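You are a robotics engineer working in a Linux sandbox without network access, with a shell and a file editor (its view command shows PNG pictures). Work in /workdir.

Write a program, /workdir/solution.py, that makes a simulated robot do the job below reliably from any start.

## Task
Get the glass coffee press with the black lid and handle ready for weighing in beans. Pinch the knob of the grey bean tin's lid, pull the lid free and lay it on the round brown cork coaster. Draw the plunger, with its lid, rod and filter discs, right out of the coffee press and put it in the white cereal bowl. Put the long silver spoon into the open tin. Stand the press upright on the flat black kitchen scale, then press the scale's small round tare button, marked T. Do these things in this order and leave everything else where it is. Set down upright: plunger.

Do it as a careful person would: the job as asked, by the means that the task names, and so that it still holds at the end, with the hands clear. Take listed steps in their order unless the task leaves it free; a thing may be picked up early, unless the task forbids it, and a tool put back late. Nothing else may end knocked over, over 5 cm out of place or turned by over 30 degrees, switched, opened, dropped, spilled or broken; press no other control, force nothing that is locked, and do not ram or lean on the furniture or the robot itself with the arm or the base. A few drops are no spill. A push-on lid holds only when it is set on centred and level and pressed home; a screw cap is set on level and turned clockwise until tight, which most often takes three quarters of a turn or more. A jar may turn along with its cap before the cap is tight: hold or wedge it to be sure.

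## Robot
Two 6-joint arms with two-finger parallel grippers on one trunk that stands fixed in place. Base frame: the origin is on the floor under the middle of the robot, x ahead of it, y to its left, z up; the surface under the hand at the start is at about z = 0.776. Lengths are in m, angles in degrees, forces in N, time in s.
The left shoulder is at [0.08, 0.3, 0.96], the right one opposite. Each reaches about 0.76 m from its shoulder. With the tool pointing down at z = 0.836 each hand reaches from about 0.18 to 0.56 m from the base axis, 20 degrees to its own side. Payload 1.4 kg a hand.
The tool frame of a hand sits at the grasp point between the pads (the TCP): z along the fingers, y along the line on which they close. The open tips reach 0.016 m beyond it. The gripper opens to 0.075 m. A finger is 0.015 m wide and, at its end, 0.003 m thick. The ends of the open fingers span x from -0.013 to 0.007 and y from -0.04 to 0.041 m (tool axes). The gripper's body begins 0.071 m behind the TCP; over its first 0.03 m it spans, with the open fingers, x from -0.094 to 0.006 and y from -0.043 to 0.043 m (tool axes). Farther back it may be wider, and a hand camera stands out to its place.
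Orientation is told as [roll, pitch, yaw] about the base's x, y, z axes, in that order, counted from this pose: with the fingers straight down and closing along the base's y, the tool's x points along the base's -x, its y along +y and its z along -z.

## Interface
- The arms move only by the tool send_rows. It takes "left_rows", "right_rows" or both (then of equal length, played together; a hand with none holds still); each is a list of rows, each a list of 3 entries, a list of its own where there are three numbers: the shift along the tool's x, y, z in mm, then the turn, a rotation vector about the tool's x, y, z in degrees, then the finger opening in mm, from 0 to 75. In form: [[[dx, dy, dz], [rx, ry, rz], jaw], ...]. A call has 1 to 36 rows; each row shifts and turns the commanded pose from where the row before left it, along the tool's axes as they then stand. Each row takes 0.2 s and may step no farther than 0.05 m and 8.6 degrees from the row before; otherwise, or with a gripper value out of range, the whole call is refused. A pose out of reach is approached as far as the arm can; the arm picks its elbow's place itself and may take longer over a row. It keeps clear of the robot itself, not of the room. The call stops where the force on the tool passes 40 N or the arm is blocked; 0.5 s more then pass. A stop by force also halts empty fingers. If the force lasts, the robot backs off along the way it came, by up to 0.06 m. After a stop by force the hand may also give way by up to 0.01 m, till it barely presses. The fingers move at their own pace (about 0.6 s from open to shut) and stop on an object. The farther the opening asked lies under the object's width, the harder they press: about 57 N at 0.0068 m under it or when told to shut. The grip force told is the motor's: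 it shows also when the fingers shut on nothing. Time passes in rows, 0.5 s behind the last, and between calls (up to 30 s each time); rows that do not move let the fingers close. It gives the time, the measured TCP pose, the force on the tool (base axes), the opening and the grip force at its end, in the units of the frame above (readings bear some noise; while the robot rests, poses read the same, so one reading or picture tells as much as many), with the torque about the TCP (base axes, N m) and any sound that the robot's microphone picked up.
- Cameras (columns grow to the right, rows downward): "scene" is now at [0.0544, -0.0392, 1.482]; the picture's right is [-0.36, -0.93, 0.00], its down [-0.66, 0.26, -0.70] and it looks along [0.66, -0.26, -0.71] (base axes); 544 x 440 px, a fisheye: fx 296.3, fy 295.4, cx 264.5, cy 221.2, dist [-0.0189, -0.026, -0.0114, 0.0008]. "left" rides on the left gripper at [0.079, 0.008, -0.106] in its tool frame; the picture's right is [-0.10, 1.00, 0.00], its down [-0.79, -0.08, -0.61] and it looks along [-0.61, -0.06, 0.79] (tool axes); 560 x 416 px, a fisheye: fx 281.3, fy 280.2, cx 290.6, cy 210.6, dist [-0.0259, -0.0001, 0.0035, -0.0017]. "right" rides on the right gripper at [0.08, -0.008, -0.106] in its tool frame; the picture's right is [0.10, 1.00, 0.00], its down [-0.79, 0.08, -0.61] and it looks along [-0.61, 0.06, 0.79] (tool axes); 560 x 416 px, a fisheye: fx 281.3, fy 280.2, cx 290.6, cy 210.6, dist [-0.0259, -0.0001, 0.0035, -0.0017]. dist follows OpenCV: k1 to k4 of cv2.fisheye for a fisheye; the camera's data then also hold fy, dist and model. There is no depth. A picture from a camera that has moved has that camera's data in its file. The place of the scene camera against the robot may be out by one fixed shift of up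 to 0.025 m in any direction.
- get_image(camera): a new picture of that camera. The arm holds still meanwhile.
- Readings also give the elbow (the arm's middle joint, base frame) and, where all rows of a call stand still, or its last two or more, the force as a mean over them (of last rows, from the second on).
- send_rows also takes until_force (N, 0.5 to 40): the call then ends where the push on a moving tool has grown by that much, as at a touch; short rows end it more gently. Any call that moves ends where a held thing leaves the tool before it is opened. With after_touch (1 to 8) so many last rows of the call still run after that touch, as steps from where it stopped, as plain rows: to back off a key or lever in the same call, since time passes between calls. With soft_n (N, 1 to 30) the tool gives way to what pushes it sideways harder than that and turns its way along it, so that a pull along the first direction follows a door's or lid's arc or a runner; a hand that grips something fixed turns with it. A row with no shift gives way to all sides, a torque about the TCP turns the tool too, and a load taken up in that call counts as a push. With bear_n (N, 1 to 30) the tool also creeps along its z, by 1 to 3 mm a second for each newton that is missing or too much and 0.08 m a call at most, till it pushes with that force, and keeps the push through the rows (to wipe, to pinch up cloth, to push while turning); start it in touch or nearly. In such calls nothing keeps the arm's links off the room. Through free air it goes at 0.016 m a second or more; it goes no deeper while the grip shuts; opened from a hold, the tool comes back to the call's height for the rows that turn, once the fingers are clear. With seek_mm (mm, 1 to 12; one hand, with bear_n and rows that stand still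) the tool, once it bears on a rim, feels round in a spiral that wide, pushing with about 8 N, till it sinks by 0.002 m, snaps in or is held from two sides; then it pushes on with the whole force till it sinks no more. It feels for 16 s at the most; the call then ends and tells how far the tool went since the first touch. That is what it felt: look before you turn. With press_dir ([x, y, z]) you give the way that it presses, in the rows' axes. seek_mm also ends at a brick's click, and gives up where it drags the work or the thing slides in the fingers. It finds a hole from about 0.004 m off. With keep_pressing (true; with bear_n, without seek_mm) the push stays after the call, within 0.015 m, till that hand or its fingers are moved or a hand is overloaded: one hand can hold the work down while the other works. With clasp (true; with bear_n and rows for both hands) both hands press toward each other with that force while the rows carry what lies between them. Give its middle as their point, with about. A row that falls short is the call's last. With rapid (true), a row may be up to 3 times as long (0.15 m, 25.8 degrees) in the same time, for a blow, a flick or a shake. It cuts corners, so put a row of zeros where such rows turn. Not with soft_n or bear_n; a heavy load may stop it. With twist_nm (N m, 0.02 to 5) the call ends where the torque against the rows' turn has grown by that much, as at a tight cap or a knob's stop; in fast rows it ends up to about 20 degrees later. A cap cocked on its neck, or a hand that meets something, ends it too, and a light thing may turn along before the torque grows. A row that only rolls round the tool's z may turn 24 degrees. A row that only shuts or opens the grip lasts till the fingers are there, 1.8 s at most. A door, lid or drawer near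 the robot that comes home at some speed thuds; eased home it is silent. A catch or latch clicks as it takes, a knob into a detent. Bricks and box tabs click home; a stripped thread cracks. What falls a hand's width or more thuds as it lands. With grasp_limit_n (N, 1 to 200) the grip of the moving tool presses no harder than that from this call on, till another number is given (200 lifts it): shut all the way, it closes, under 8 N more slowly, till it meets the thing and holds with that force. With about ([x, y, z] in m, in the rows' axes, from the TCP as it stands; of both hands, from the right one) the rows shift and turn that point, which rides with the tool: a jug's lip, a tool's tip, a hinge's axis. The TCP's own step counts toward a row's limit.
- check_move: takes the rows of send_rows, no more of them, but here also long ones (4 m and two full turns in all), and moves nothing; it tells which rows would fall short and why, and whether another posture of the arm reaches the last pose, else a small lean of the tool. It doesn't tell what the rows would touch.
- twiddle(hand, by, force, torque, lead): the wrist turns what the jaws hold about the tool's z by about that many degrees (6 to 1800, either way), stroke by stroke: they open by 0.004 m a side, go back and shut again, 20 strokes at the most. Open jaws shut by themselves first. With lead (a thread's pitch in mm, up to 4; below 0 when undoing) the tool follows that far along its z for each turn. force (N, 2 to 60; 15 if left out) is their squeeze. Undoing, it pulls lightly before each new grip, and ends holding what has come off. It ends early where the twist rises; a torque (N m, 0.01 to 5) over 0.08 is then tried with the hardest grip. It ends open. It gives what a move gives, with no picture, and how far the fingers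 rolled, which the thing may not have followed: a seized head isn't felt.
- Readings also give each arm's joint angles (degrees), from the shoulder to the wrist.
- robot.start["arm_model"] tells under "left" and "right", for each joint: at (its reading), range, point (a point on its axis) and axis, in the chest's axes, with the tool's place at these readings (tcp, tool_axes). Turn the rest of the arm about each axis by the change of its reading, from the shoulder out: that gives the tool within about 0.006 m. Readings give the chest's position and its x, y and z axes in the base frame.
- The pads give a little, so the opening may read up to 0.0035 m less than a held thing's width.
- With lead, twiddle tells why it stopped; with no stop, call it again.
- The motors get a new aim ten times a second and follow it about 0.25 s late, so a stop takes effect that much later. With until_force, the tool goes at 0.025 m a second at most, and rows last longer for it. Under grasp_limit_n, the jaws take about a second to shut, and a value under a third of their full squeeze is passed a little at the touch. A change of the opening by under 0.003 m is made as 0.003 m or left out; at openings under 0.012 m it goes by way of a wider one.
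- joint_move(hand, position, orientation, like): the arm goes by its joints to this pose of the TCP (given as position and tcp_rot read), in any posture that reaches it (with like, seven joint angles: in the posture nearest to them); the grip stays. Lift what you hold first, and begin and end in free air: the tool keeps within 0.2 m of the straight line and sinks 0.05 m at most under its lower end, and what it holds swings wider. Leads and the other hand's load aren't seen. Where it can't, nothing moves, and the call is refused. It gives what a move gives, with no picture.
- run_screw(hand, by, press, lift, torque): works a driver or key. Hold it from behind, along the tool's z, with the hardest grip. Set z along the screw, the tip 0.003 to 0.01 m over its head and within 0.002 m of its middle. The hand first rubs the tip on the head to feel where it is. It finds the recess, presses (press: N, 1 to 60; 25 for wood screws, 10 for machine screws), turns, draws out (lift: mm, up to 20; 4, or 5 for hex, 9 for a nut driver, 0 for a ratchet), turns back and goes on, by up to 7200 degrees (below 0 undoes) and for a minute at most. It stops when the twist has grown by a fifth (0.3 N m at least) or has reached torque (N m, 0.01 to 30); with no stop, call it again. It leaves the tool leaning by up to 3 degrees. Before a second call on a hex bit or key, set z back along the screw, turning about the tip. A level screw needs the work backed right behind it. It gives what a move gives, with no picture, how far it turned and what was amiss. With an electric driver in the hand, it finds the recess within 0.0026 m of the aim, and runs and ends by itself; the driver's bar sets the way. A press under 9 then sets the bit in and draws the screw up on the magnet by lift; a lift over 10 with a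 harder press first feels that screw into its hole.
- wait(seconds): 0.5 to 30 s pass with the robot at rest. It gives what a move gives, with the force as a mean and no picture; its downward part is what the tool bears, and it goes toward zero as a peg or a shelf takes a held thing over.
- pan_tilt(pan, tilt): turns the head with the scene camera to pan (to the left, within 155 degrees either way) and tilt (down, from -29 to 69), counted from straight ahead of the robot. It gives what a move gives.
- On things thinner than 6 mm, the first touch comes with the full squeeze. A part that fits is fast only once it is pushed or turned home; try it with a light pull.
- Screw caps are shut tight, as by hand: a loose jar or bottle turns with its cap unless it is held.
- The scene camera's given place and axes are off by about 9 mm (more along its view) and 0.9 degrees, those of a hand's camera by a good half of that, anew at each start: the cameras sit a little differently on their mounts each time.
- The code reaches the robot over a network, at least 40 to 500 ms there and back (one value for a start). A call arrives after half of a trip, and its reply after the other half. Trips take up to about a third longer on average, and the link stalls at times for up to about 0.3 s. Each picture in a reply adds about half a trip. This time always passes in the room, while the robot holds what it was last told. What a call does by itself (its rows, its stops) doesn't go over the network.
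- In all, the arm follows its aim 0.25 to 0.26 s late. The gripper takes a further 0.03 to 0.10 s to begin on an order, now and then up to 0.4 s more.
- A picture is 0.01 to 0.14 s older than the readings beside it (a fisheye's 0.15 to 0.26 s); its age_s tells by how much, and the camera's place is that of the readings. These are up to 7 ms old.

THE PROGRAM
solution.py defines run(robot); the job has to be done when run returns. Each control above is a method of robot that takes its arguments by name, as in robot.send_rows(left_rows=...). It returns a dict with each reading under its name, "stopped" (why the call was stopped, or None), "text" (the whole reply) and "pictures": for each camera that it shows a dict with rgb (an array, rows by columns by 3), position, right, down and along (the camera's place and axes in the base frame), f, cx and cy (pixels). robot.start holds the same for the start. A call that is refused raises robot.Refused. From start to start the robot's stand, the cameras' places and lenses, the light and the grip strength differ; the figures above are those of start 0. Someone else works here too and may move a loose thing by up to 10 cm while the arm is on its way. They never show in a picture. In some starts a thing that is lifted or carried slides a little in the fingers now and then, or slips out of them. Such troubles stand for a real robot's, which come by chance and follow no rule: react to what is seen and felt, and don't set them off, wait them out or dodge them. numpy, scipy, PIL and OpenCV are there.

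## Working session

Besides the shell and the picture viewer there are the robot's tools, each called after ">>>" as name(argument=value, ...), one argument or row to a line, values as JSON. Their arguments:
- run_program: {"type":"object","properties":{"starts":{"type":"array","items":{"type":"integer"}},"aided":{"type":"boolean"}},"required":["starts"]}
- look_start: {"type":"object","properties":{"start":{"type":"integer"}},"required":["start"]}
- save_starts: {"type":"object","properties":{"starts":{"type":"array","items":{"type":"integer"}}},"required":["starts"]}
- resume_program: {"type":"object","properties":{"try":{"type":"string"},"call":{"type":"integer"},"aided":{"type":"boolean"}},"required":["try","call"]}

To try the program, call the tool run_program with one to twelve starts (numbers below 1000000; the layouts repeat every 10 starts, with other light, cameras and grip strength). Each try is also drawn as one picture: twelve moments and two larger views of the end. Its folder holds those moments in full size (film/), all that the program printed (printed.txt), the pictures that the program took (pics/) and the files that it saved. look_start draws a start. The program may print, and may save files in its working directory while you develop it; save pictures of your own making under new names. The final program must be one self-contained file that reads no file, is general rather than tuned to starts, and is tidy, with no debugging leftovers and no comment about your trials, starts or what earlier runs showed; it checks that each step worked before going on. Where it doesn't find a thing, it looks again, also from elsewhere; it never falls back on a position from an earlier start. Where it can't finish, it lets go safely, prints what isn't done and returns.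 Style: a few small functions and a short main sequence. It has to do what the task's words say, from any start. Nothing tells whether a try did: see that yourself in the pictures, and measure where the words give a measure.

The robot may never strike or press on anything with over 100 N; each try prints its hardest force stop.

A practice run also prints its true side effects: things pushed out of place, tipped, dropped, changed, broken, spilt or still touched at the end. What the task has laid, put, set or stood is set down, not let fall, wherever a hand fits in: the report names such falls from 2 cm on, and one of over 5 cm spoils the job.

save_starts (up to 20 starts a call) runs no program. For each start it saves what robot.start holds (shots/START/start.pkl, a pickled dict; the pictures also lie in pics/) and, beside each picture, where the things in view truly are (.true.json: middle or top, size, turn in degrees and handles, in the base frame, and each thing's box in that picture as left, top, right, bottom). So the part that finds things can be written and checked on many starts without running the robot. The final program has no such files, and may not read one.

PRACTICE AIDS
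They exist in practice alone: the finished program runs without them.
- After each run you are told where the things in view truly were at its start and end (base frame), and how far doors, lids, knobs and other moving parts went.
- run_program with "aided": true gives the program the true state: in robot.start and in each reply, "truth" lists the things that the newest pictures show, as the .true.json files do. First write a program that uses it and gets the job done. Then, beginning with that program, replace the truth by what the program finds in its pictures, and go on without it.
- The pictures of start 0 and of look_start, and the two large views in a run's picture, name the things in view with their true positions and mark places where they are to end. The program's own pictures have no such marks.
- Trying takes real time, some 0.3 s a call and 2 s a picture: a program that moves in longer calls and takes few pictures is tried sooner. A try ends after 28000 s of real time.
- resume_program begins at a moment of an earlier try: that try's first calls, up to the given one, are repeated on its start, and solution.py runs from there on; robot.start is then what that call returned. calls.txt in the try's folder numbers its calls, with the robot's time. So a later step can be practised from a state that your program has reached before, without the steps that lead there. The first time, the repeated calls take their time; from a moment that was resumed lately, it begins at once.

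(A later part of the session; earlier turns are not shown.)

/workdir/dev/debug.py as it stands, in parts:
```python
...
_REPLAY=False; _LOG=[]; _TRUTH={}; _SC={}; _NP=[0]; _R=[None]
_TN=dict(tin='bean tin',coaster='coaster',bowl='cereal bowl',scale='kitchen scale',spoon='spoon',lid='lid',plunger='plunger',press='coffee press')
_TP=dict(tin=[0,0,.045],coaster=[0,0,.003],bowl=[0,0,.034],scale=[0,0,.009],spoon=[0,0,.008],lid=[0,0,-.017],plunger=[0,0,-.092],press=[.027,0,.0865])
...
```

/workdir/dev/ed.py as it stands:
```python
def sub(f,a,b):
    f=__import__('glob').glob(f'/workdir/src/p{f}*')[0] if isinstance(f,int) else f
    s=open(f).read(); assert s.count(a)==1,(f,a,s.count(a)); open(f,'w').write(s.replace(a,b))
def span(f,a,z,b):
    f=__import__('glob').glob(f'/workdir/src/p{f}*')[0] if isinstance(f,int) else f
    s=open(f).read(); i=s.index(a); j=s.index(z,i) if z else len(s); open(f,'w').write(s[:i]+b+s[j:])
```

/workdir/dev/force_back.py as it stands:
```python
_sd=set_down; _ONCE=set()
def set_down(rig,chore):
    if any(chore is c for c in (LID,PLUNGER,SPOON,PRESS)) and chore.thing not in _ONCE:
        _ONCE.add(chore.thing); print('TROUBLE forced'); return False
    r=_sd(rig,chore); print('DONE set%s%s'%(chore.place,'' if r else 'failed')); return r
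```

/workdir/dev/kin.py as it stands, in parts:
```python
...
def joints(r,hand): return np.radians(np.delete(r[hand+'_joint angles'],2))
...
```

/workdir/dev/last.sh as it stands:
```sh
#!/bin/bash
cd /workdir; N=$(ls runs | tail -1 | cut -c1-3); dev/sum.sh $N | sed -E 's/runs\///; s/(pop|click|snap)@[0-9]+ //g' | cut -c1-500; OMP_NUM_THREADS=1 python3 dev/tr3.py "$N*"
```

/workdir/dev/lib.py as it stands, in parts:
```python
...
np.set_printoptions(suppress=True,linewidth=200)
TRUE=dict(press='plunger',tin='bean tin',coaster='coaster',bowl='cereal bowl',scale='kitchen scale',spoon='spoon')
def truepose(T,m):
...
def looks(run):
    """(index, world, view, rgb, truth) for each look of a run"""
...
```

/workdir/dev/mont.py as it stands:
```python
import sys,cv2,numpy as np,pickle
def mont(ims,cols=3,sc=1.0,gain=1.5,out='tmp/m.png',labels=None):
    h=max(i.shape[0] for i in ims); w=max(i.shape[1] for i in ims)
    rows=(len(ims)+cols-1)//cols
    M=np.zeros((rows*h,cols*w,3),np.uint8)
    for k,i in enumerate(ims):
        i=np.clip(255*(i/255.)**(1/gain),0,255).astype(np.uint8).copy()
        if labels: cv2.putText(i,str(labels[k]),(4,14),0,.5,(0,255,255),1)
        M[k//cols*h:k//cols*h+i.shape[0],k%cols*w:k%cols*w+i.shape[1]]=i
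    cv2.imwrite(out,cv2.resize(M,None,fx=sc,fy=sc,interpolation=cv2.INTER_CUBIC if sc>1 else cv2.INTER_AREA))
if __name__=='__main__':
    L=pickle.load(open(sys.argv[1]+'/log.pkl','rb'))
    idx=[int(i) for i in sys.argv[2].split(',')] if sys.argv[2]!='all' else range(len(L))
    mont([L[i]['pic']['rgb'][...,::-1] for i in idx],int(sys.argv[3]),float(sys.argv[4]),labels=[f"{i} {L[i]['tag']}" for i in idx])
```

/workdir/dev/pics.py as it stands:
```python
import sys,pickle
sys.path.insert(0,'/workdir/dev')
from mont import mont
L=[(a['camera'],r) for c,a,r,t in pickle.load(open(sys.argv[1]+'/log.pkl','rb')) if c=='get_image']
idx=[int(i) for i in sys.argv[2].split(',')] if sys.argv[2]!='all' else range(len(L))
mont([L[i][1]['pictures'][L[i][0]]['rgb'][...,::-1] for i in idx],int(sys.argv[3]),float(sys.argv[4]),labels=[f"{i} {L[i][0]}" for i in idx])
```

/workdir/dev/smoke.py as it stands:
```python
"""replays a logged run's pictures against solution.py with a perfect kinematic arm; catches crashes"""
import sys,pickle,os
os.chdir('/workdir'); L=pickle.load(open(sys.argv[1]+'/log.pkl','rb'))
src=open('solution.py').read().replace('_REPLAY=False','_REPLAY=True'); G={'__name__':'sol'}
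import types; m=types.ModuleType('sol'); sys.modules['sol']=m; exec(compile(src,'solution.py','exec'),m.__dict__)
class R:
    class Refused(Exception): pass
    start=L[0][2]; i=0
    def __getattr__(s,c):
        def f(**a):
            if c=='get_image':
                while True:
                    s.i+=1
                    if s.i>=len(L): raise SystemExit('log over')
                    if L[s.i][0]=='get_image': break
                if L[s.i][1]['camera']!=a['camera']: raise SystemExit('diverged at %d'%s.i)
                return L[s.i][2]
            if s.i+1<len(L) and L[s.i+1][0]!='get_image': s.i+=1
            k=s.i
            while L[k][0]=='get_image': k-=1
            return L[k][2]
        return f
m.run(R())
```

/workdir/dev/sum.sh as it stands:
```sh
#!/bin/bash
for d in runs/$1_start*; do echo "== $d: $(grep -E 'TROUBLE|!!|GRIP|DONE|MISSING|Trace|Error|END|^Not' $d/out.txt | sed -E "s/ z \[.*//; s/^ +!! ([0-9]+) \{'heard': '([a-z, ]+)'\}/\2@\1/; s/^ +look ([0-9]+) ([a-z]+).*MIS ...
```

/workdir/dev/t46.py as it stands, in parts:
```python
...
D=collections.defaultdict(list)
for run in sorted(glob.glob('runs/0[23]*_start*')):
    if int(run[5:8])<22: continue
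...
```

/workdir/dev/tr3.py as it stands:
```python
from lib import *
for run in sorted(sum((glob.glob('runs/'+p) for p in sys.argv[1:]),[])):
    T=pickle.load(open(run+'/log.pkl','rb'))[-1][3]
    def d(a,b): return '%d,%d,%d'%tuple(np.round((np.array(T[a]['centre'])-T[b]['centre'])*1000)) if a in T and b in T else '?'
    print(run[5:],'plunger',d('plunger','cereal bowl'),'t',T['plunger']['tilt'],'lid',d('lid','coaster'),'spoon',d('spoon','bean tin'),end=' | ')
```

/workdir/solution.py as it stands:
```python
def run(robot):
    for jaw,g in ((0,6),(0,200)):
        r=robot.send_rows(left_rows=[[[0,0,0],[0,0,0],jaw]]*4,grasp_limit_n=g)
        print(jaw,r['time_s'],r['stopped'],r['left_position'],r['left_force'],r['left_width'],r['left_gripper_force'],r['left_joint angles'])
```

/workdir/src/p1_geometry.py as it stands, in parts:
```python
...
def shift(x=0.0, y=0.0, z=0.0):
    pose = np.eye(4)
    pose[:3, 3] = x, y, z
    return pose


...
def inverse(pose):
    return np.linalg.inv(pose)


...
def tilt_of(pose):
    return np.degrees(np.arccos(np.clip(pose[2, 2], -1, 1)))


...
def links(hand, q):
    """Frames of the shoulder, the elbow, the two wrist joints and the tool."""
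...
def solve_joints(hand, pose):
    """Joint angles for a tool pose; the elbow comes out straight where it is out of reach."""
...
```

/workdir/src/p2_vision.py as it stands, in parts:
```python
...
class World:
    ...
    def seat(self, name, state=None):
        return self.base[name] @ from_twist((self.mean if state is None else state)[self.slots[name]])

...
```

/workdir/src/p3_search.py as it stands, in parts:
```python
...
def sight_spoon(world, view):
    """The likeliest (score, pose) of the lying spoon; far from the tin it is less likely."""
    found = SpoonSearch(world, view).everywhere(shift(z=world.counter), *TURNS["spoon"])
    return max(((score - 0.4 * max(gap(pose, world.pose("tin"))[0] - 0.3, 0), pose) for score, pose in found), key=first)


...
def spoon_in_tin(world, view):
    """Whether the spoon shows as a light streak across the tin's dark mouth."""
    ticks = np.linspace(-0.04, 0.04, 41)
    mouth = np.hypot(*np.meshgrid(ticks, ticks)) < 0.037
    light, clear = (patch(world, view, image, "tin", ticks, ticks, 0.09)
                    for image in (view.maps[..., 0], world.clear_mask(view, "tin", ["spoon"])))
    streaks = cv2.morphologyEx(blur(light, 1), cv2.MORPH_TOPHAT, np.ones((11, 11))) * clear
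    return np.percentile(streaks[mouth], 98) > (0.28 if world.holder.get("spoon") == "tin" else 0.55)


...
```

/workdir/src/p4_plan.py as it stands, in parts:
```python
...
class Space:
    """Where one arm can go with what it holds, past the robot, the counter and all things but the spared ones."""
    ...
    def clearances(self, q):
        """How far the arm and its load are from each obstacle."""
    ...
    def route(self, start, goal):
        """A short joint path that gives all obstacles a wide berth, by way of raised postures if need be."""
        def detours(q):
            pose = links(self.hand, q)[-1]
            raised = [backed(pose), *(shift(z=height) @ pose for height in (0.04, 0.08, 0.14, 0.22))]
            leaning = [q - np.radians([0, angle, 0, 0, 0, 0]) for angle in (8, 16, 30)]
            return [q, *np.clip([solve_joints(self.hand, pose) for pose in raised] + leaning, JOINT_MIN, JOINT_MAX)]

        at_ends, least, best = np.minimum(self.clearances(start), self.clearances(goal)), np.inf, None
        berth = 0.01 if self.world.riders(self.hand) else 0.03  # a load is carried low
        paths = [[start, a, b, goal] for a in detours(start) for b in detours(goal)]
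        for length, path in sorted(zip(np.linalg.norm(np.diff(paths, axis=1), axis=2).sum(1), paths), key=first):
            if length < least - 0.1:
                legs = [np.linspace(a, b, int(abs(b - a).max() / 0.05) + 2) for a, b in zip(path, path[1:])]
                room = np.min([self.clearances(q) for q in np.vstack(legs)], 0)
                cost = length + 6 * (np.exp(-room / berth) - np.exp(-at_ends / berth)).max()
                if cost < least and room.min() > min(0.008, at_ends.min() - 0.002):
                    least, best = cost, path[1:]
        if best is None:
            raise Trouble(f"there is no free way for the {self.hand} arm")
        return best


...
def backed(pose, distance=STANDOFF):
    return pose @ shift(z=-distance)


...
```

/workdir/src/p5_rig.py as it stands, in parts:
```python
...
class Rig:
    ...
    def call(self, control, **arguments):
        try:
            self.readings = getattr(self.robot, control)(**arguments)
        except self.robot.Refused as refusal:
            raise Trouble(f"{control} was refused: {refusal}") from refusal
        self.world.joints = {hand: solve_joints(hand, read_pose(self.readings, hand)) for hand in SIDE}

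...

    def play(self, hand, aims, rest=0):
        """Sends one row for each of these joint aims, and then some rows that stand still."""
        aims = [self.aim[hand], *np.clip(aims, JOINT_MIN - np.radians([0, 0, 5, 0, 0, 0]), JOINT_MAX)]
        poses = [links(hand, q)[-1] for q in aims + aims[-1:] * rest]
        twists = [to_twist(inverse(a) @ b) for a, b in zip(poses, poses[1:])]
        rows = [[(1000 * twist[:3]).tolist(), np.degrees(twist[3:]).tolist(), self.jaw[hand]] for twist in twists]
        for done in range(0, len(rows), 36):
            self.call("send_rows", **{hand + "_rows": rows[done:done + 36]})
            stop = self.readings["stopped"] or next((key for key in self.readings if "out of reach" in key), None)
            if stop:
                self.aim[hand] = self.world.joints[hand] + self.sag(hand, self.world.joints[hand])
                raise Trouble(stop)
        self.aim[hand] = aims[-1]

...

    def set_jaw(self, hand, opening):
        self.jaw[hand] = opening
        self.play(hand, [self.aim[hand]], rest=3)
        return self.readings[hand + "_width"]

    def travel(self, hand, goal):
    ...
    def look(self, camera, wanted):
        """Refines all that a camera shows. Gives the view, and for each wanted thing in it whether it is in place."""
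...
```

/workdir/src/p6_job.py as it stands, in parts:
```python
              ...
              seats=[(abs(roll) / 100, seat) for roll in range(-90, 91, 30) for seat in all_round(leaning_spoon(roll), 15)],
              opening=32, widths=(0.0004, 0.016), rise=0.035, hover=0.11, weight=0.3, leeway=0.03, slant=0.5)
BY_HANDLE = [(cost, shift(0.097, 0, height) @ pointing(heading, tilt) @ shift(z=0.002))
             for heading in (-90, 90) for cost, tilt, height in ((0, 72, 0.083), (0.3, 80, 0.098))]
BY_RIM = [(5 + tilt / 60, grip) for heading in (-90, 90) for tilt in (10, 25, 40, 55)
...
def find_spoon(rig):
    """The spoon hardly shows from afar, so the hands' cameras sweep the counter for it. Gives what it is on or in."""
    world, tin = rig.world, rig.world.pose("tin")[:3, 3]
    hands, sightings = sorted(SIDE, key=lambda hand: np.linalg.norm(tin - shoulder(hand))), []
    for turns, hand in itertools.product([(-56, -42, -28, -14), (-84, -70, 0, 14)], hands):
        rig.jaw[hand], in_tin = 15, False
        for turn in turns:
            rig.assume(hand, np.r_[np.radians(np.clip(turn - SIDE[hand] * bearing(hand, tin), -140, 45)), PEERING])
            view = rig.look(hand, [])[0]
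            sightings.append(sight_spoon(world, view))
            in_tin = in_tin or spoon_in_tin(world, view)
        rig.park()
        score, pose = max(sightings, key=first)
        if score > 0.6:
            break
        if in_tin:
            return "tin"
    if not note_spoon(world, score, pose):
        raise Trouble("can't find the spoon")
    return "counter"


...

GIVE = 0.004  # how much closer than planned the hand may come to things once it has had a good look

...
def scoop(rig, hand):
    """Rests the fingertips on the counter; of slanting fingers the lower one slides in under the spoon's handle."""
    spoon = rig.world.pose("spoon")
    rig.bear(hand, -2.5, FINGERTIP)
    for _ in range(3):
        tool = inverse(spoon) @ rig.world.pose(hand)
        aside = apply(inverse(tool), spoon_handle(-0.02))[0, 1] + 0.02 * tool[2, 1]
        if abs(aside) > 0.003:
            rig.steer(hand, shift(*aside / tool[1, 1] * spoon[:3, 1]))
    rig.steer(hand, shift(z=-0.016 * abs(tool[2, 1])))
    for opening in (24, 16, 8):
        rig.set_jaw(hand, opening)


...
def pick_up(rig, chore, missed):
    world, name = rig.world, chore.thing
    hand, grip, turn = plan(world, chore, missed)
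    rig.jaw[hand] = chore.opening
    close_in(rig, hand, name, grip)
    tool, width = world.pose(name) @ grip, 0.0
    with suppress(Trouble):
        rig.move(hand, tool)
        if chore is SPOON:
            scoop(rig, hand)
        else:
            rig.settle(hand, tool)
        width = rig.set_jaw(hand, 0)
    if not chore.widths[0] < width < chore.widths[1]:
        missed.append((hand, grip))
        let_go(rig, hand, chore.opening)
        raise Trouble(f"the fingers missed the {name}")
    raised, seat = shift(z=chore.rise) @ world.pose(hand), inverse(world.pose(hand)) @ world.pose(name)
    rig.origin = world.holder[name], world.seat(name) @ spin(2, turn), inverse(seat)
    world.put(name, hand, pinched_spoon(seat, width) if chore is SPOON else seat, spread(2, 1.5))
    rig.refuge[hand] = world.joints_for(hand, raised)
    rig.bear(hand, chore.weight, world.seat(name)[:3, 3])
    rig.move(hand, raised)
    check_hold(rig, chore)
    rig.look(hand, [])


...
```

```bash
cd /workdir && cat > dev/t47.py <<'E'
from lib import *
w=list(looks('runs/037_start226'))[-1][1]; h='right'
sp=Space(w,h,44); q=w.joints[h]; goal=np.r_[q[0],PARKINGS[0][1:]]
def c(q): x=sp.clearances(q); return '%d:%.0f'%(x.argmin(),x.min()*1000)
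print(c(q),c(goal)); print(np.round(sp.cylinders[sp.clearances(q).argsort()[:4]],3),np.sort(sp.clearances(q))[:4])
pose=links(h,q)[-1]
raised=[backed(pose),*(shift(z=height)@pose for height in (0.04,0.08,0.14,0.22))]
lean=[q-np.radians([0,a,0,0,0,0]) for a in (8,16,30)]
for a in [q,*np.clip([solve_joints(h,p) for p in raised]+lean,JOINT_MIN,JOINT_MAX)]:
    print(np.degrees(a).round(),[c(x) for x in np.linspace(q,a,5)],[c(x) for x in np.linspace(a,goal,9)])
print({i:np.round(x,2).tolist() for i,x in enumerate(sp.cylinders) if i>15})
E
OMP_NUM_THREADS=1 python3 dev/t47.py | tr -d "'"
```

```text
40:17 15:94
[[ 0.463 -0.27   0.075  0.777  0.845]
 [ 0.     0.     9.     0.     0.777]
 [ 0.434 -0.154  0.022  0.911  0.925]
 [ 0.435 -0.184  0.01   0.828  0.908]] [0.01729115 0.02135732 0.02241622 0.02433968]
[ 34.   8. 162. -58. 122.  10.] [40:17, 40:17, 40:17, 40:17, 40:17] [40:17, 31:3, 35:-12, 35:-22, 35:-19, 35:0, 35:43, 35:93, 15:94]
[ 41.  -6. 168. -48. 129.  14.] [40:17, 40:25, 15:21, 15:12, 15:4] [15:4, 35:29, 27:13, 27:6, 35:9, 35:26, 35:59, 15:95, 15:94]
[ 34.  -6. 159. -41. 122.  10.] [40:17, 28:20, 28:14, 28:8, 28:7] [28:7, 28:1, 27:-3, 35:-6, 35:2, 35:30, 35:64, 15:95, 15:94]
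[ 34. -15. 154. -26. 122.  10.] [40:17, 28:14, 28:3, 28:1, 28:17] [28:17, 35:15, 35:9, 35:17, 35:33, 35:55, 35:82, 15:94, 15:94]
[ 34. -23. 143.  -8. 122.  10.] [40:17, 28:2, 28:1, 35:22, 22:53] [22:53, 35:55, 35:57, 35:62, 35:71, 35:84, 15:92, 15:93, 15:94]
[ 34. -25. 126.  11. 122.  10.] [40:17, 28:-3, 35:9, 22:68, 15:80] [15:80, 15:82, 15:84, 15:86, 15:88, 15:90, 15:91, 15:93, 15:94]
[ 34.  -0. 162. -58. 122.  10.] [40:17, 28:18, 28:8, 28:2, 28:-1] [28:-1, 30:-5, 35:-17, 35:-19, 35:-2, 35:20, 35:53, 15:95, 15:94]
[ 34.  -8. 162. -58. 122.  10.] [40:17, 28:8, 28:-1, 28:12, 35:22] [35:22, 35:8, 35:10, 35:15, 35:25, 35:39, 35:65, 15:94, 15:94]
[ 34. -22. 162. -58. 122.  10.] [40:17, 28:-1, 35:19, 15:26, 15:26] [15:26, 15:61, 35:81, 35:75, 35:72, 35:73, 35:85, 15:93, 15:94]
{16: [0.36, 0.26, 0.01, 0.82, 0.83], 17: [0.36, 0.26, 0.01, 0.81, 0.82], 18: [0.36, 0.26, 0.05, 0.79, 0.81], 19: [0.57, -0.02, 0.03, 0.8, 0.8], 20: [0.66, -0.02, 0.13, 0.78, 0.8], 21: [0.47, -0.27, 0.02, 0.97, 0.99], 22: [0.47, -0.27, 0.05, 0.94, 0.96], 23: [0.47, -0.27, 0.04, 0.93, 0.94], 24: [0.46, -0.27, 0.0, 0.8, 0.93], 25: [0.46, -0.27, 0.04, 0.79, 0.81], 26: [0.44, -0.09, 0.05, 0.78, 0.83], 27: [0.43, -0.09, 0.05, 0.9, 0.93], 28: [0.43, -0.15, 0.02, 0.91, 0.92], 29: [0.43, -0.17, 0.01, 0.91, 0.92], 30: [0.43, -0.18, 0.01, 0.89, 0.92], 31: [0.43, -0.18, 0.01, 0.83, 0.91], 32: [0.43, -0.18, 0.01, 0.82, 0.84], 33: [0.43, -0.17, 0.01, 0.81, 0.83], 34: [0.44, -0.15, 0.02, 0.81, 0.83], 35: [0.44, -0.09, 0.05, 0.82, 0.95], 36: [0.44, 0.13, 0.05, 0.78, 0.87], 37: [0.36, 0.26, 0.05, 0.78, 0.78], 38: [0.43, 0.14, 0.02, 0.79, 0.84], 39: [0.47, 0.11, 0.04, 0.84, 0.95], 40: [0.46, -0.27, 0.07, 0.78, 0.85]}
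```

```bash
cd /workdir && cat > dev/t48.py <<'E'
from lib import *
for run in sorted(glob.glob('runs/0[23]*_start*')):
    if int(run[5:8])<26: continue
    try: LL=list(looks(run))
    except Exception: continue
    for (n,w,v,rgb,T),(n2,w2,v2,_,T2),(n3,w3,v3,_,T3) in zip(LL,LL[1:],LL[2:]):
        if w.holder.get('press')=='counter' and w2.holder.get('press') in SIDE:
            b,b2=T['cereal bowl'],T2['cereal bowl']; g=inverse(w2.seat('press'))
            d=np.round((np.array(b2['centre'])-b['centre'])*1000)[:2]
            print(run[5:].replace('start',''),'h%.0f t%.0f'%(g[2,3]*1000,180-tilt_of(g)),*(['BOWL',d,b2['yaw']-b['yaw'],T['plunger']['tilt'],T2['plunger']['tilt']] if d.any() or T['plunger']['tilt']!=T2['plunger']['tilt'] else []),'p%d,%d'%(T2['coffee press']['tilt'],T3['coffee press']['tilt']),end=' | ')
E
OMP_NUM_THREADS=1 python3 dev/t48.py; python3 dev/pics.py runs/037_start227 75,76,69 3 0.9
```

```text
026_12 h81 t72 p1,1 | 026_54 h95 t80 p1,1 | 026_66 h98 t80 p2,5 | 026_94 h96 t80 p1,1 | 027_16 h169 t55 p0,0 | 027_30 h165 t54 p1,1 | 027_66 h96 t81 p2,1 | 027_95 h98 t81 p2,1 | 028_200 h84 t72 p1,4 | 028_201 h82 t73 p0,1 | 028_202 h82 t73 p1,1 | 028_203 h80 t72 p0,4 | 028_204 h83 t73 p0,1 | 028_205 h82 t72 p0,1 | 028_207 h84 t73 p1,1 | 028_208 h83 t73 p1,1 | 028_209 h91 t76 p6,2 | 028_210 h83 t73 p1,1 | 028_211 h84 t73 p1,0 | 030_206 h81 t73 p1,1 | 030_212 h81 t72 p1,1 | 030_213 h82 t72 p0,0 | 030_214 h82 t73 p0,1 | 030_215 h98 t80 p3,5 | 030_216 h82 t72 p0,4 | 030_217 h82 t73 p1,1 | 030_218 h84 t73 p1,1 | 030_219 h84 t73 p1,1 | 030_220 h82 t72 p0,1 | 030_221 h83 t73 p1,1 | 031_215 h97 t80 p2,1 | 031_222 h82 t73 p1,1 | 031_34 h96 t81 p2,1 | 031_45 h97 t80 p1,1 | 031_5 h98 t80 p3,2 | 031_84 h97 t81 p1,1 | 033_11 h97 t80 p1,1 | 033_224 h82 t73 p0,1 |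 033_54 h96 t80 p1,1 | 033_66 h97 t81 p1,5 | 033_9 h86 t73 p1,5 | 033_94 h96 t79 p2,2 | 033_95 h98 t80 p3,20 | 035_225 h82 t72 p1,1 | 035_226 h81 t72 p0,0 | 035_227 h82 t72 p1,1 | 035_228 h81 t73 p0,3 | 035_94 h97 t80 p2,1 | 035_95 h98 t81 p2,1 | 036_223 h84 t73 p1,1 | 036_223 h82 t72 p2,3 | 037_226 h82 t72 p0,1 | 037_227 h82 t73 p1,1 | 037_227 h80 t72 BOWL [2. 2.] 2.0 1 12 p1,1 | 
```

View /workdir/tmp/m.png

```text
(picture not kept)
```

```bash
cd /workdir/dev && python3 - <<'E'
from ed import *
sub(6,"((0, 72, 0.083), (0.3, 80, 0.098))","((0, 74, 0.092), (0.3, 80, 0.098))")
sub(6,"leeway=0.03, slant=0.5)","leeway=0.03, slant=0.25)")
sub(3,'''> (0.28 if world.holder.get("spoon") == "tin" else 0.55)''',"> 0.48")
sub(6,'''            view = rig.look(hand, [])[0]
            sightings.append(sight_spoon(world, view))
            in_tin = in_tin or spoon_in_tin(world, view)
''','''            view, in_place = rig.look(hand, ["tin"])
            sightings.append(sight_spoon(world, view))
            in_tin = in_tin or (in_place.get("tin") and spoon_in_tin(world, view))
''')
sub(5,"def play(self, hand, aims, rest=0):","def play(self, hand, aims, rest=0, **options):")
sub(5,'''self.call("send_rows", **{hand + "_rows": rows[done:done + 36]})''','''self.call("send_rows", **{hand + "_rows": rows[done:done + 36]}, **options)''')
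sub(5,'''    def set_jaw(self, hand, opening):
        self.jaw[hand] = opening
        self.play(hand, [self.aim[hand]], rest=3)
        return self.readings[hand + "_width"]
''','''    def set_jaw(self, hand, opening, squeeze=200):
        self.jaw[hand] = opening
        self.play(hand, [self.aim[hand]], rest=3, grasp_limit_n=squeeze)
        return self.readings[hand + "_width"]
''')
sub(6,'''    for opening in (24, 16, 8):
        rig.set_jaw(hand, opening)
''','')
sub(6,'''        width = rig.set_jaw(hand, 0)
    if not chore''','''        rig.set_jaw(hand, 0, GENTLE)
        width = rig.set_jaw(hand, 0)
    if not chore''')
sub(6,'''GIVE = 0.004  #''','''GENTLE = 6  # N; under this squeeze the fingers close slowly
GIVE = 0.004  #''')
sub(4,'''            raised = [backed(pose), *(shift(z=height) @ pose for height in (0.04, 0.08, 0.14, 0.22))]
''','''            raised = [shift(z=up) @ backed(pose, back) for up, back in DETOURS]
''')
sub(4,'''DECK = ''','''DETOURS = [(0, 0.045), (0.04, 0), (0.08, 0), (0.12, 0.02), (0.14, 0), (0.22, 0)]  # up and back
DECK = ''')
sub(4,'''                cost = length + 6 * (np.exp(-room / berth) - np.exp(-at_ends / berth)).max()
                if cost < least and room.min() > min(0.008, at_ends.min() - 0.002):
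''','''                tight = max(min(0.008, at_ends.min() - 0.002) - room.min(), 0)
                cost = length + 6 * (np.exp(-room / berth) - np.exp(-at_ends / berth)).max() + 1000 * tight
                if cost < least and tight < 0.008:
''')
E
cd /workdir; cat >> dev/t47.py <<'E'
r=sp.route(q,goal); p=[q,*r]; print(np.degrees(r).round(), min(sp.clearances(x).min() for a,b in zip(p,p[1:]) for x in np.linspace(a,b,30)))
E
export OMP_NUM_THREADS=1; python3 dev/t47.py | tail -3; cat src/p*.py dev/debug.py > solution.py;  timeout 500 python3 dev/smoke.py runs/035_start227 2>&1 | tail -3; cat src/p*.py dev/debug.py dev/force_back.py > solution.py
```

```text
[[ 41.  -6. 168. -48. 129.  14.]
 [ 34. -14.  98.  66.  90.   0.]
 [ 34. -14.  98.  66.  90.   0.]] 0.0041064221725712335
TROUBLE the fingers missed the spoon
END cpu 36
diverged at 103
```

>>> run_program(
  starts=[95,226,227,11,229,230],
  aided=true,
)

```text
start 95: the program ran to its end; ended at 761 s after 394 calls; force stops 2, the hardest at 40 N; side effects: none; picture: runs/040_start95/film.png
truly, at the start (base frame, m): bean tin middle [0.591, -0.162, 0.827], turned -91.0 degrees; plunger middle [0.586, -0.382, 0.906], turned -91.0 degrees; cereal bowl middle [0.612, -0.563, 0.816], turned -91.0 degrees; spoon middle [0.674, -0.034, 0.791], turned -91.0 degrees; coffee press middle [0.585, -0.409, 0.869], turned -91.0 degrees; kitchen scale pan top [0.825, -0.317, 0.8], turned -91.0 degrees; lid middle [0.591, -0.162, 0.88], turned -91.0 degrees; coaster middle [0.508, -0.04, 0.785], turned -91.0 degrees; clear plastic bag middle [0.702, 0.365, 0.783], its own corners [[0.558, 0.511, 0.785], [0.591, 0.188, 0.784], [0.847, 0.214, 0.785], [0.815, 0.537, 0.784]], 100% lying open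; saucer middle [0.64, 0.632, 0.793], turned -11.0 degrees; kitchen scale middle [0.807, -0.317, 0.791], turned -91.0 degrees
truly, at the end (base frame, m): bean tin middle [0.59, -0.159, 0.827], turned -91.0 degrees; plunger middle [0.611, -0.563, 0.899], turned -109.0 degrees; cereal bowl middle [0.612, -0.563, 0.816], turned -91.0 degrees; spoon middle [0.616, -0.165, 0.857], turned -177.0 degrees; coffee press middle [0.805, -0.343, 0.887], turned -102.0 degrees; kitchen scale pan top [0.825, -0.317, 0.8], turned -91.0 degrees; kitchen scale tare button middle [0.72, -0.37, 0.802], slid to -0.0 (shut 0.0, open 0.002)
truly, parts that move: kitchen scale tare button slides from 0 (shut) to 2 (open) mm: -0 at the start, -0 to 2 on the way, -0 at the end; kettle switch turns from 0 (shut) to 14 (open) degrees: 0 at the start, 0 to 0 on the way, 0 at the end; kettle lid turns from 0 (shut) to 82 (open) degrees: -0 at the start, -0 to -0 on the way, -0 at the end; top cutlery unit drawer slides from 0 (shut) to 437 (open) mm: 0 at the start, 0 to 0 on the way, 0 at the end; second cutlery unit drawer slides from 0 (shut) to 437 (open) mm: 0 at the start, 0 to 0 on the way, 0 at the end

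start 226: the program ran to its end; ended at 560 s after 311 calls; force stops 0; side effects: none; picture: runs/040_start226/film.png
truly, at the start (base frame, m): bean tin middle [0.435, 0.138, 0.824], turned -91.0 degrees; plunger middle [0.43, -0.082, 0.902], turned -91.0 degrees; cereal bowl middle [0.456, -0.262, 0.813], turned -91.0 degrees; spoon middle [0.518, 0.267, 0.788], turned -91.0 degrees; coffee press middle [0.429, -0.108, 0.866], turned -91.0 degrees; kitchen scale pan top [0.669, -0.017, 0.797], turned -91.0 degrees; kitchen scale tare button middle [0.564, -0.07, 0.798], slid to -0.0 (shut 0.0, open 0.002); coaster middle [0.352, 0.26, 0.782], turned -91.0 degrees; lid middle [0.435, 0.138, 0.877], turned -91.0 degrees; mug middle [0.45, -0.512, 0.827], turned -151.0 degrees; top cutlery unit drawer middle [0.522, -0.407, 0.66], slid to 0.0 (shut 0.0, open 0.437); kettle middle [0.658, -0.429, 0.893], turned -111.0 degrees; kettle base middle [0.669, -0.4, 0.791], turned -111.0 degrees; kettle lid middle [0.668, -0.403, 0.994], turned to -0.0 degrees (shut 0.0, open 82.0); second cutlery unit drawer middle [0.522, -0.407, 0.531], slid to 0.0 (shut 0.0, open 0.437); mug middle [0.386, -0.699, 0.827], turned -91.0 degrees
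truly, at the end (base frame, m): bean tin middle [0.439, 0.144, 0.824], turned -91.0 degrees; plunger middle [0.457, -0.263, 0.896], turned -111.0 degrees; cereal bowl middle [0.456, -0.262, 0.813], turned -91.0 degrees; spoon middle [0.463, 0.132, 0.854], turned 148.0 degrees; coffee press middle [0.678, -0.044, 0.884], turned -82.0 degrees; kitchen scale tare button middle [0.564, -0.07, 0.798], slid to -0.0 (shut 0.0, open 0.002); mug middle [0.45, -0.512, 0.827], turned -151.0 degrees; mug middle [0.386, -0.699, 0.827], turned -91.0 degrees; lid middle [0.354, 0.259, 0.807], turned -72.0 degrees; microwave door middle [0.477, -0.792, 0.92], turned to 0.0 degrees (shut 0.0, open 100.0); coaster middle [0.354, 0.261, 0.782], turned -92.0 degrees; kettle switch middle [0.559, -0.417, 0.817], turned to 0.0 degrees (shut 0.0, open 14.0)
truly, parts that move: kitchen scale tare button slides from 0 (shut) to 2 (open) mm: -0 at the start, -0 to 2 on the way, -0 at the end; top cutlery unit drawer slides from 0 (shut) to 437 (open) mm: 0 at the start, 0 to 0 on the way, 0 at the end; kettle lid turns from 0 (shut) to 82 (open) degrees: -0 at the start, -0 to -0 on the way, -0 at the end; second cutlery unit drawer slides from 0 (shut) to 437 (open) mm: 0 at the start, 0 to 0 on the way, 0 at the end; microwave door turns from 0 (shut) to 100 (open) degrees: 0 at the start, 0 to 0 on the way, 0 at the end; kettle switch turns from 0 (shut) to 14 (open) degrees: 0 at the start, 0 to 0 on the way, 0 at the end

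start 227: the program ran to its end; ended at 529 s after 304 calls; force stops 0; side effects: none; picture: runs/040_start227/film.png
truly, at the start (base frame, m): bean tin middle [0.494, 0.117, 0.81], turned -88.0 degrees; plunger middle [0.502, -0.103, 0.888], turned -88.0 degrees; cereal bowl middle [0.538, -0.282, 0.799], turned -88.0 degrees; spoon middle [0.57, 0.25, 0.774], turned -88.0 degrees; coffee press middle [0.503, -0.13, 0.851], turned -88.0 degrees; kitchen scale pan top [0.737, -0.025, 0.783], turned -88.0 degrees; kitchen scale tare button middle [0.635, -0.083, 0.784], slid to -0.0 (shut 0.0, open 0.002); coaster middle [0.405, 0.234, 0.768], turned -88.0 degrees; lid middle [0.494, 0.117, 0.863], turned -88.0 degrees; mug middle [0.546, -0.532, 0.812], turned -148.0 degrees; top cutlery unit drawer middle [0.612, -0.423, 0.645], slid to 0.0 (shut 0.0, open 0.437); kettle middle [0.749, -0.437, 0.879], turned -108.0 degrees; kettle lid middle [0.758, -0.411, 0.979], turned to -0.0 degrees (shut 0.0, open 82.0); kettle base middle [0.759, -0.407, 0.776], turned -108.0 degrees; clear plastic bag middle [0.576, 0.649, 0.765], its own corners [[0.423, 0.787, 0.767], [0.474, 0.466, 0.766], [0.729, 0.507, 0.767], [0.678, 0.828, 0.767]], 100% lying open; mug middle [0.493, -0.722, 0.812], turned -88.0 degrees
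truly, at the end (base frame, m): bean tin middle [0.495, 0.114, 0.81], turned -87.0 degrees; plunger middle [0.538, -0.281, 0.881], turned -99.0 degrees; cereal bowl middle [0.538, -0.282, 0.799], turned -88.0 degrees; spoon middle [0.517, 0.097, 0.84], turned 152.0 degrees; coffee press middle [0.743, -0.052, 0.869], turned -89.0 degrees; lid middle [0.407, 0.235, 0.793], turned -67.0 degrees; mug middle [0.493, -0.722, 0.812], turned -88.0 degrees; mug middle [0.546, -0.532, 0.812], turned -148.0 degrees; coaster middle [0.405, 0.233, 0.768], turned -88.0 degrees
truly, parts that move: kitchen scale tare button slides from 0 (shut) to 2 (open) mm: -0 at the start, -0 to 2 on the way, -0 at the end; top cutlery unit drawer slides from 0 (shut) to 437 (open) mm: 0 at the start, 0 to 0 on the way, 0 at the end; kettle lid turns from 0 (shut) to 82 (open) degrees: -0 at the start, -0 to -0 on the way, -0 at the end; kettle switch turns from 0 (shut) to 14 (open) degrees: 0 at the start, 0 to 0 on the way, 0 at the end; second cutlery unit drawer slides from 0 (shut) to 437 (open) mm: 0 at the start, 0 to 0 on the way, 0 at the end

start 11: the program ran to its end; ended at 653 s after 369 calls; force stops 0; side effects: none; picture: runs/040_start11/film.png
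truly, at the start (base frame, m): bean tin middle [0.584, -0.191, 0.826], turned -95.0 degrees; plunger middle [0.565, -0.41, 0.905], turned -95.0 degrees; cereal bowl middle [0.58, -0.592, 0.815], turned -95.0 degrees; spoon middle [0.675, -0.068, 0.79], turned -95.0 degrees; coffee press middle [0.563, -0.437, 0.868], turned -95.0 degrees; kitchen scale pan top [0.808, -0.361, 0.799], turned -95.0 degrees; lid middle [0.584, -0.191, 0.879], turned -95.0 degrees; coaster middle [0.509, -0.064, 0.784], turned -95.0 degrees; clear plastic bag middle [0.728, 0.328, 0.782], its own corners [[0.593, 0.483, 0.784], [0.605, 0.159, 0.783], [0.863, 0.168, 0.784], [0.851, 0.493, 0.783]], 100% lying open; kitchen scale middle [0.79, -0.359, 0.79], turned -95.0 degrees; saucer middle [0.682, 0.599, 0.792], turned -15.0 degrees
truly, at the end (base frame, m): bean tin middle [0.584, -0.19, 0.826], turned -94.0 degrees; plunger middle [0.58, -0.594, 0.898], turned -114.0 degrees; cereal bowl middle [0.58, -0.593, 0.815], turned -95.0 degrees; spoon middle [0.585, -0.159, 0.859], turned -117.0 degrees; coffee press middle [0.796, -0.386, 0.886], turned -103.0 degrees; kitchen scale pan top [0.808, -0.361, 0.799], turned -95.0 degrees; kitchen scale tare button middle [0.7, -0.407, 0.801], slid to -0.0 (shut 0.0, open 0.002)
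truly, parts that move: kitchen scale tare button slides from 0 (shut) to 2 (open) mm: -0 at the start, -0 to 1.7 on the way, -0 at the end; kettle switch turns from 0 (shut) to 14 (open) degrees: 0 at the start, 0 to 0 on the way, 0 at the end; kettle lid turns from 0 (shut) to 82 (open) degrees: -0 at the start, -0 to -0 on the way, -0 at the end; top cutlery unit drawer slides from 0 (shut) to 437 (open) mm: 0 at the start, 0 to 0 on the way, 0 at the end; second cutlery unit drawer slides from 0 (shut) to 437 (open) mm: 0 at the start, 0 to 0 on the way, 0 at the end

start 229: the program ran to its end; ended at 517 s after 302 calls; force stops 0; side effects: none; picture: runs/040_start229/film.png
truly, at the start (base frame, m): bean tin middle [0.456, 0.112, 0.817], turned -97.0 degrees; plunger middle [0.43, -0.107, 0.895], turned -97.0 degrees; cereal bowl middle [0.438, -0.289, 0.806], turned -97.0 degrees; spoon middle [0.551, 0.231, 0.781], turned -97.0 degrees; coffee press middle [0.427, -0.133, 0.858], turned -97.0 degrees; kitchen scale pan top [0.674, -0.066, 0.79], turned -97.0 degrees; kitchen scale tare button middle [0.565, -0.108, 0.791], slid to -0.0 (shut 0.0, open 0.002); coaster middle [0.386, 0.241, 0.775], turned -97.0 degrees; lid middle [0.456, 0.112, 0.87], turned -97.0 degrees; kettle switch middle [0.526, -0.453, 0.81], turned to 0.0 degrees (shut 0.0, open 14.0); mug middle [0.408, -0.537, 0.819], turned -157.0 degrees; kettle middle [0.622, -0.475, 0.886], turned -117.0 degrees; top cutlery unit drawer middle [0.489, -0.44, 0.653], slid to 0.0 (shut 0.0, open 0.437); kettle lid middle [0.636, -0.45, 0.987], turned to -0.0 degrees (shut 0.0, open 82.0); kettle base middle [0.637, -0.447, 0.783], turned -117.0 degrees; kitchen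 scale middle [0.657, -0.063, 0.781], turned -97.0 degrees
truly, at the end (base frame, m): bean tin middle [0.457, 0.111, 0.817], turned -96.0 degrees; plunger middle [0.437, -0.288, 0.889], turned -120.0 degrees; cereal bowl middle [0.438, -0.289, 0.806], turned -97.0 degrees; spoon middle [0.481, 0.096, 0.848], turned 153.0 degrees; coffee press middle [0.68, -0.093, 0.876], turned -87.0 degrees; kitchen scale tare button middle [0.565, -0.108, 0.791], slid to -0.0 (shut 0.0, open 0.002); mug middle [0.408, -0.537, 0.819], turned -157.0 degrees; mug middle [0.326, -0.716, 0.819], turned -97.0 degrees; microwave door middle [0.408, -0.818, 0.913], turned to 0.0 degrees (shut 0.0, open 100.0); kettle switch middle [0.526, -0.453, 0.81], turned to 0.0 degrees (shut 0.0, open 14.0); kettle lid middle [0.636, -0.45, 0.987], turned to -0.0 degrees (shut 0.0, open 82.0); lid middle [0.39, 0.242, 0.8], turned -73.0 degrees; coaster middle [0.388, 0.242, 0.775], turned -97.0 degrees; kettle middle [0.622, -0.475, 0.886], turned -117.0 degrees
truly, parts that move: kitchen scale tare button slides from 0 (shut) to 2 (open) mm: -0 at the start, -0 to 1.4 on the way, -0 at the end; kettle switch turns from 0 (shut) to 14 (open) degrees: 0 at the start, 0 to 0 on the way, 0 at the end; top cutlery unit drawer slides from 0 (shut) to 437 (open) mm: 0 at the start, 0 to 0 on the way, 0 at the end; kettle lid turns from 0 (shut) to 82 (open) degrees: -0 at the start, -0 to -0 on the way, -0 at the end; microwave door turns from 0 (shut) to 100 (open) degrees: 0 at the start, 0 to 0 on the way, 0 at the end; second cutlery unit drawer slides from 0 (shut) to 437 (open) mm: 0 at the start, 0 to 0 on the way, 0 at the end

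start 230: the program ran to its end; ended at 566 s after 303 calls; force stops 0; side effects: none; picture: runs/040_start230/film.png
truly, at the start (base frame, m): bean tin middle [0.568, -0.175, 0.826], turned -94.0 degrees; plunger middle [0.553, -0.395, 0.905], turned -94.0 degrees; cereal bowl middle [0.57, -0.576, 0.815], turned -94.0 degrees; spoon middle [0.657, -0.051, 0.79], turned -94.0 degrees; coffee press middle [0.551, -0.422, 0.868], turned -94.0 degrees; kitchen scale pan top [0.795, -0.342, 0.799], turned -94.0 degrees; lid middle [0.568, -0.175, 0.879], turned -94.0 degrees; coaster middle [0.492, -0.05, 0.784], turned -94.0 degrees; clear plastic bag middle [0.705, 0.346, 0.782], its own corners [[0.568, 0.499, 0.783], [0.585, 0.175, 0.783], [0.842, 0.188, 0.784], [0.825, 0.512, 0.783]], 100% lying open; kitchen scale middle [0.777, -0.34, 0.79], turned -94.0 degrees; saucer middle [0.655, 0.616, 0.792], turned -14.0 degrees
truly, at the end (base frame, m): bean tin middle [0.571, -0.18, 0.826], turned -96.0 degrees; plunger middle [0.572, -0.579, 0.898], turned -122.0 degrees; cereal bowl middle [0.571, -0.578, 0.815], turned -93.0 degrees; spoon middle [0.561, -0.15, 0.86], turned -99.0 degrees; coffee press middle [0.793, -0.368, 0.886], turned -104.0 degrees; kitchen scale pan top [0.795, -0.342, 0.799], turned -94.0 degrees; kitchen scale tare button middle [0.687, -0.389, 0.8], slid to -0.0 (shut 0.0, open 0.002)
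truly, parts that move: kitchen scale tare button slides from 0 (shut) to 2 (open) mm: -0 at the start, -0 to 2 on the way, -0 at the end; kettle switch turns from 0 (shut) to 14 (open) degrees: 0 at the start, 0 to 0 on the way, 0 at the end; kettle lid turns from 0 (shut) to 82 (open) degrees: -0 at the start, -0 to -0 on the way, -0 at the end; top cutlery unit drawer slides from 0 (shut) to 437 (open) mm: 0 at the start, 0 to 0 on the way, 0 at the end; second cutlery unit drawer slides from 0 (shut) to 437 (open) mm: 0 at the start, 0 to 0 on the way, 0 at the end
```

```bash
cd /workdir && dev/last.sh
```

```text
== 040_start11: r T: forced [settin] r [setcoaster] [lid] r T: forced [setpress] r [setbowl] [plunger] l T: forced [setcounter] l T: the spoon isn't where it was l T: the spoon isn't where it was l [settin] [spoon] r T: forced [setcounter] r [setscale] [press] [tare] END cpu 95 
== 040_start226: l T: forced [settin] l miss12scene [setcoaster] [lid] r T: forced [setpress] r [setbowl] [plunger] l T: forced [setcounter] l [settin] [spoon] r miss56right T: the press isn't where it was miss57scene r T: forced [setcounter] r [setscale] [press] [tare] END cpu 69 
== 040_start227: l T: forced [settin] l [setcoaster] [lid] r T: forced [setpress] r [setbowl] [plunger] l T: forced [setcounter] l [settin] [spoon] r T: forced [setcounter] r [setscale] [press] [tare] END cpu 59 
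== 040_start229: l T: forced [settin] l [setcoaster] [lid] r T: forced [setpress] r [setbowl] [plunger] l T: forced [setcounter] l [settin] [spoon] r T: forced [setcounter] r [setscale] [press] [tare] END cpu 62 
== 040_start230: r T: forced [settin] r [setcoaster] [lid] r !!87 T: stopped in row 8 (right hand): the held thing left the tool T: the plunger slipped r !!108 T: stopped in row 7 (right hand): the held thing left the tool T: the plunger slipped r T: forced [setpressfailed] miss27scene [setbowl] [plunger] l T: forced [setcounterfailed] [settin] [spoon] r T: forced [setcounter] r [setscale] [press] [tare] END cpu 57 
== 040_start95: r T: forced miss6right [settin] r [setcoaster] [lid] r T: forced [setpress] r [setbowl] [plunger] l T: forced [setcounter] l !!215 T: stopped in row 1 (left hand): the force on the tool passed its limit at 40 N (the readings are from after the stop) T: the fingers missed the spoon l !!256 T: stopped in row 1 (left hand): the force on the tool passed its limit at 40 N (the readings are from after the stop) T: the fingers missed the spoon l [settin] [spoon] r T: forced [setcounter]
040_start11 plunger 0,-1,83 t 1 lid 2,2,25 spoon 1,31,33 | 040_start226 plunger 1,-1,83 t 1 lid 0,-2,25 spoon 24,-12,30 | 040_start227 plunger 0,1,82 t 1 lid 2,2,25 spoon 22,-17,30 | 040_start229 plunger -1,1,83 t 1 lid 2,0,25 spoon 24,-15,31 | 040_start230 plunger 1,-1,83 t 2 lid 0,5,25 spoon -10,30,34 | 040_start95 plunger -1,0,83 t 1 lid 1,-4,25 spoon 26,-6,30 | 
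```

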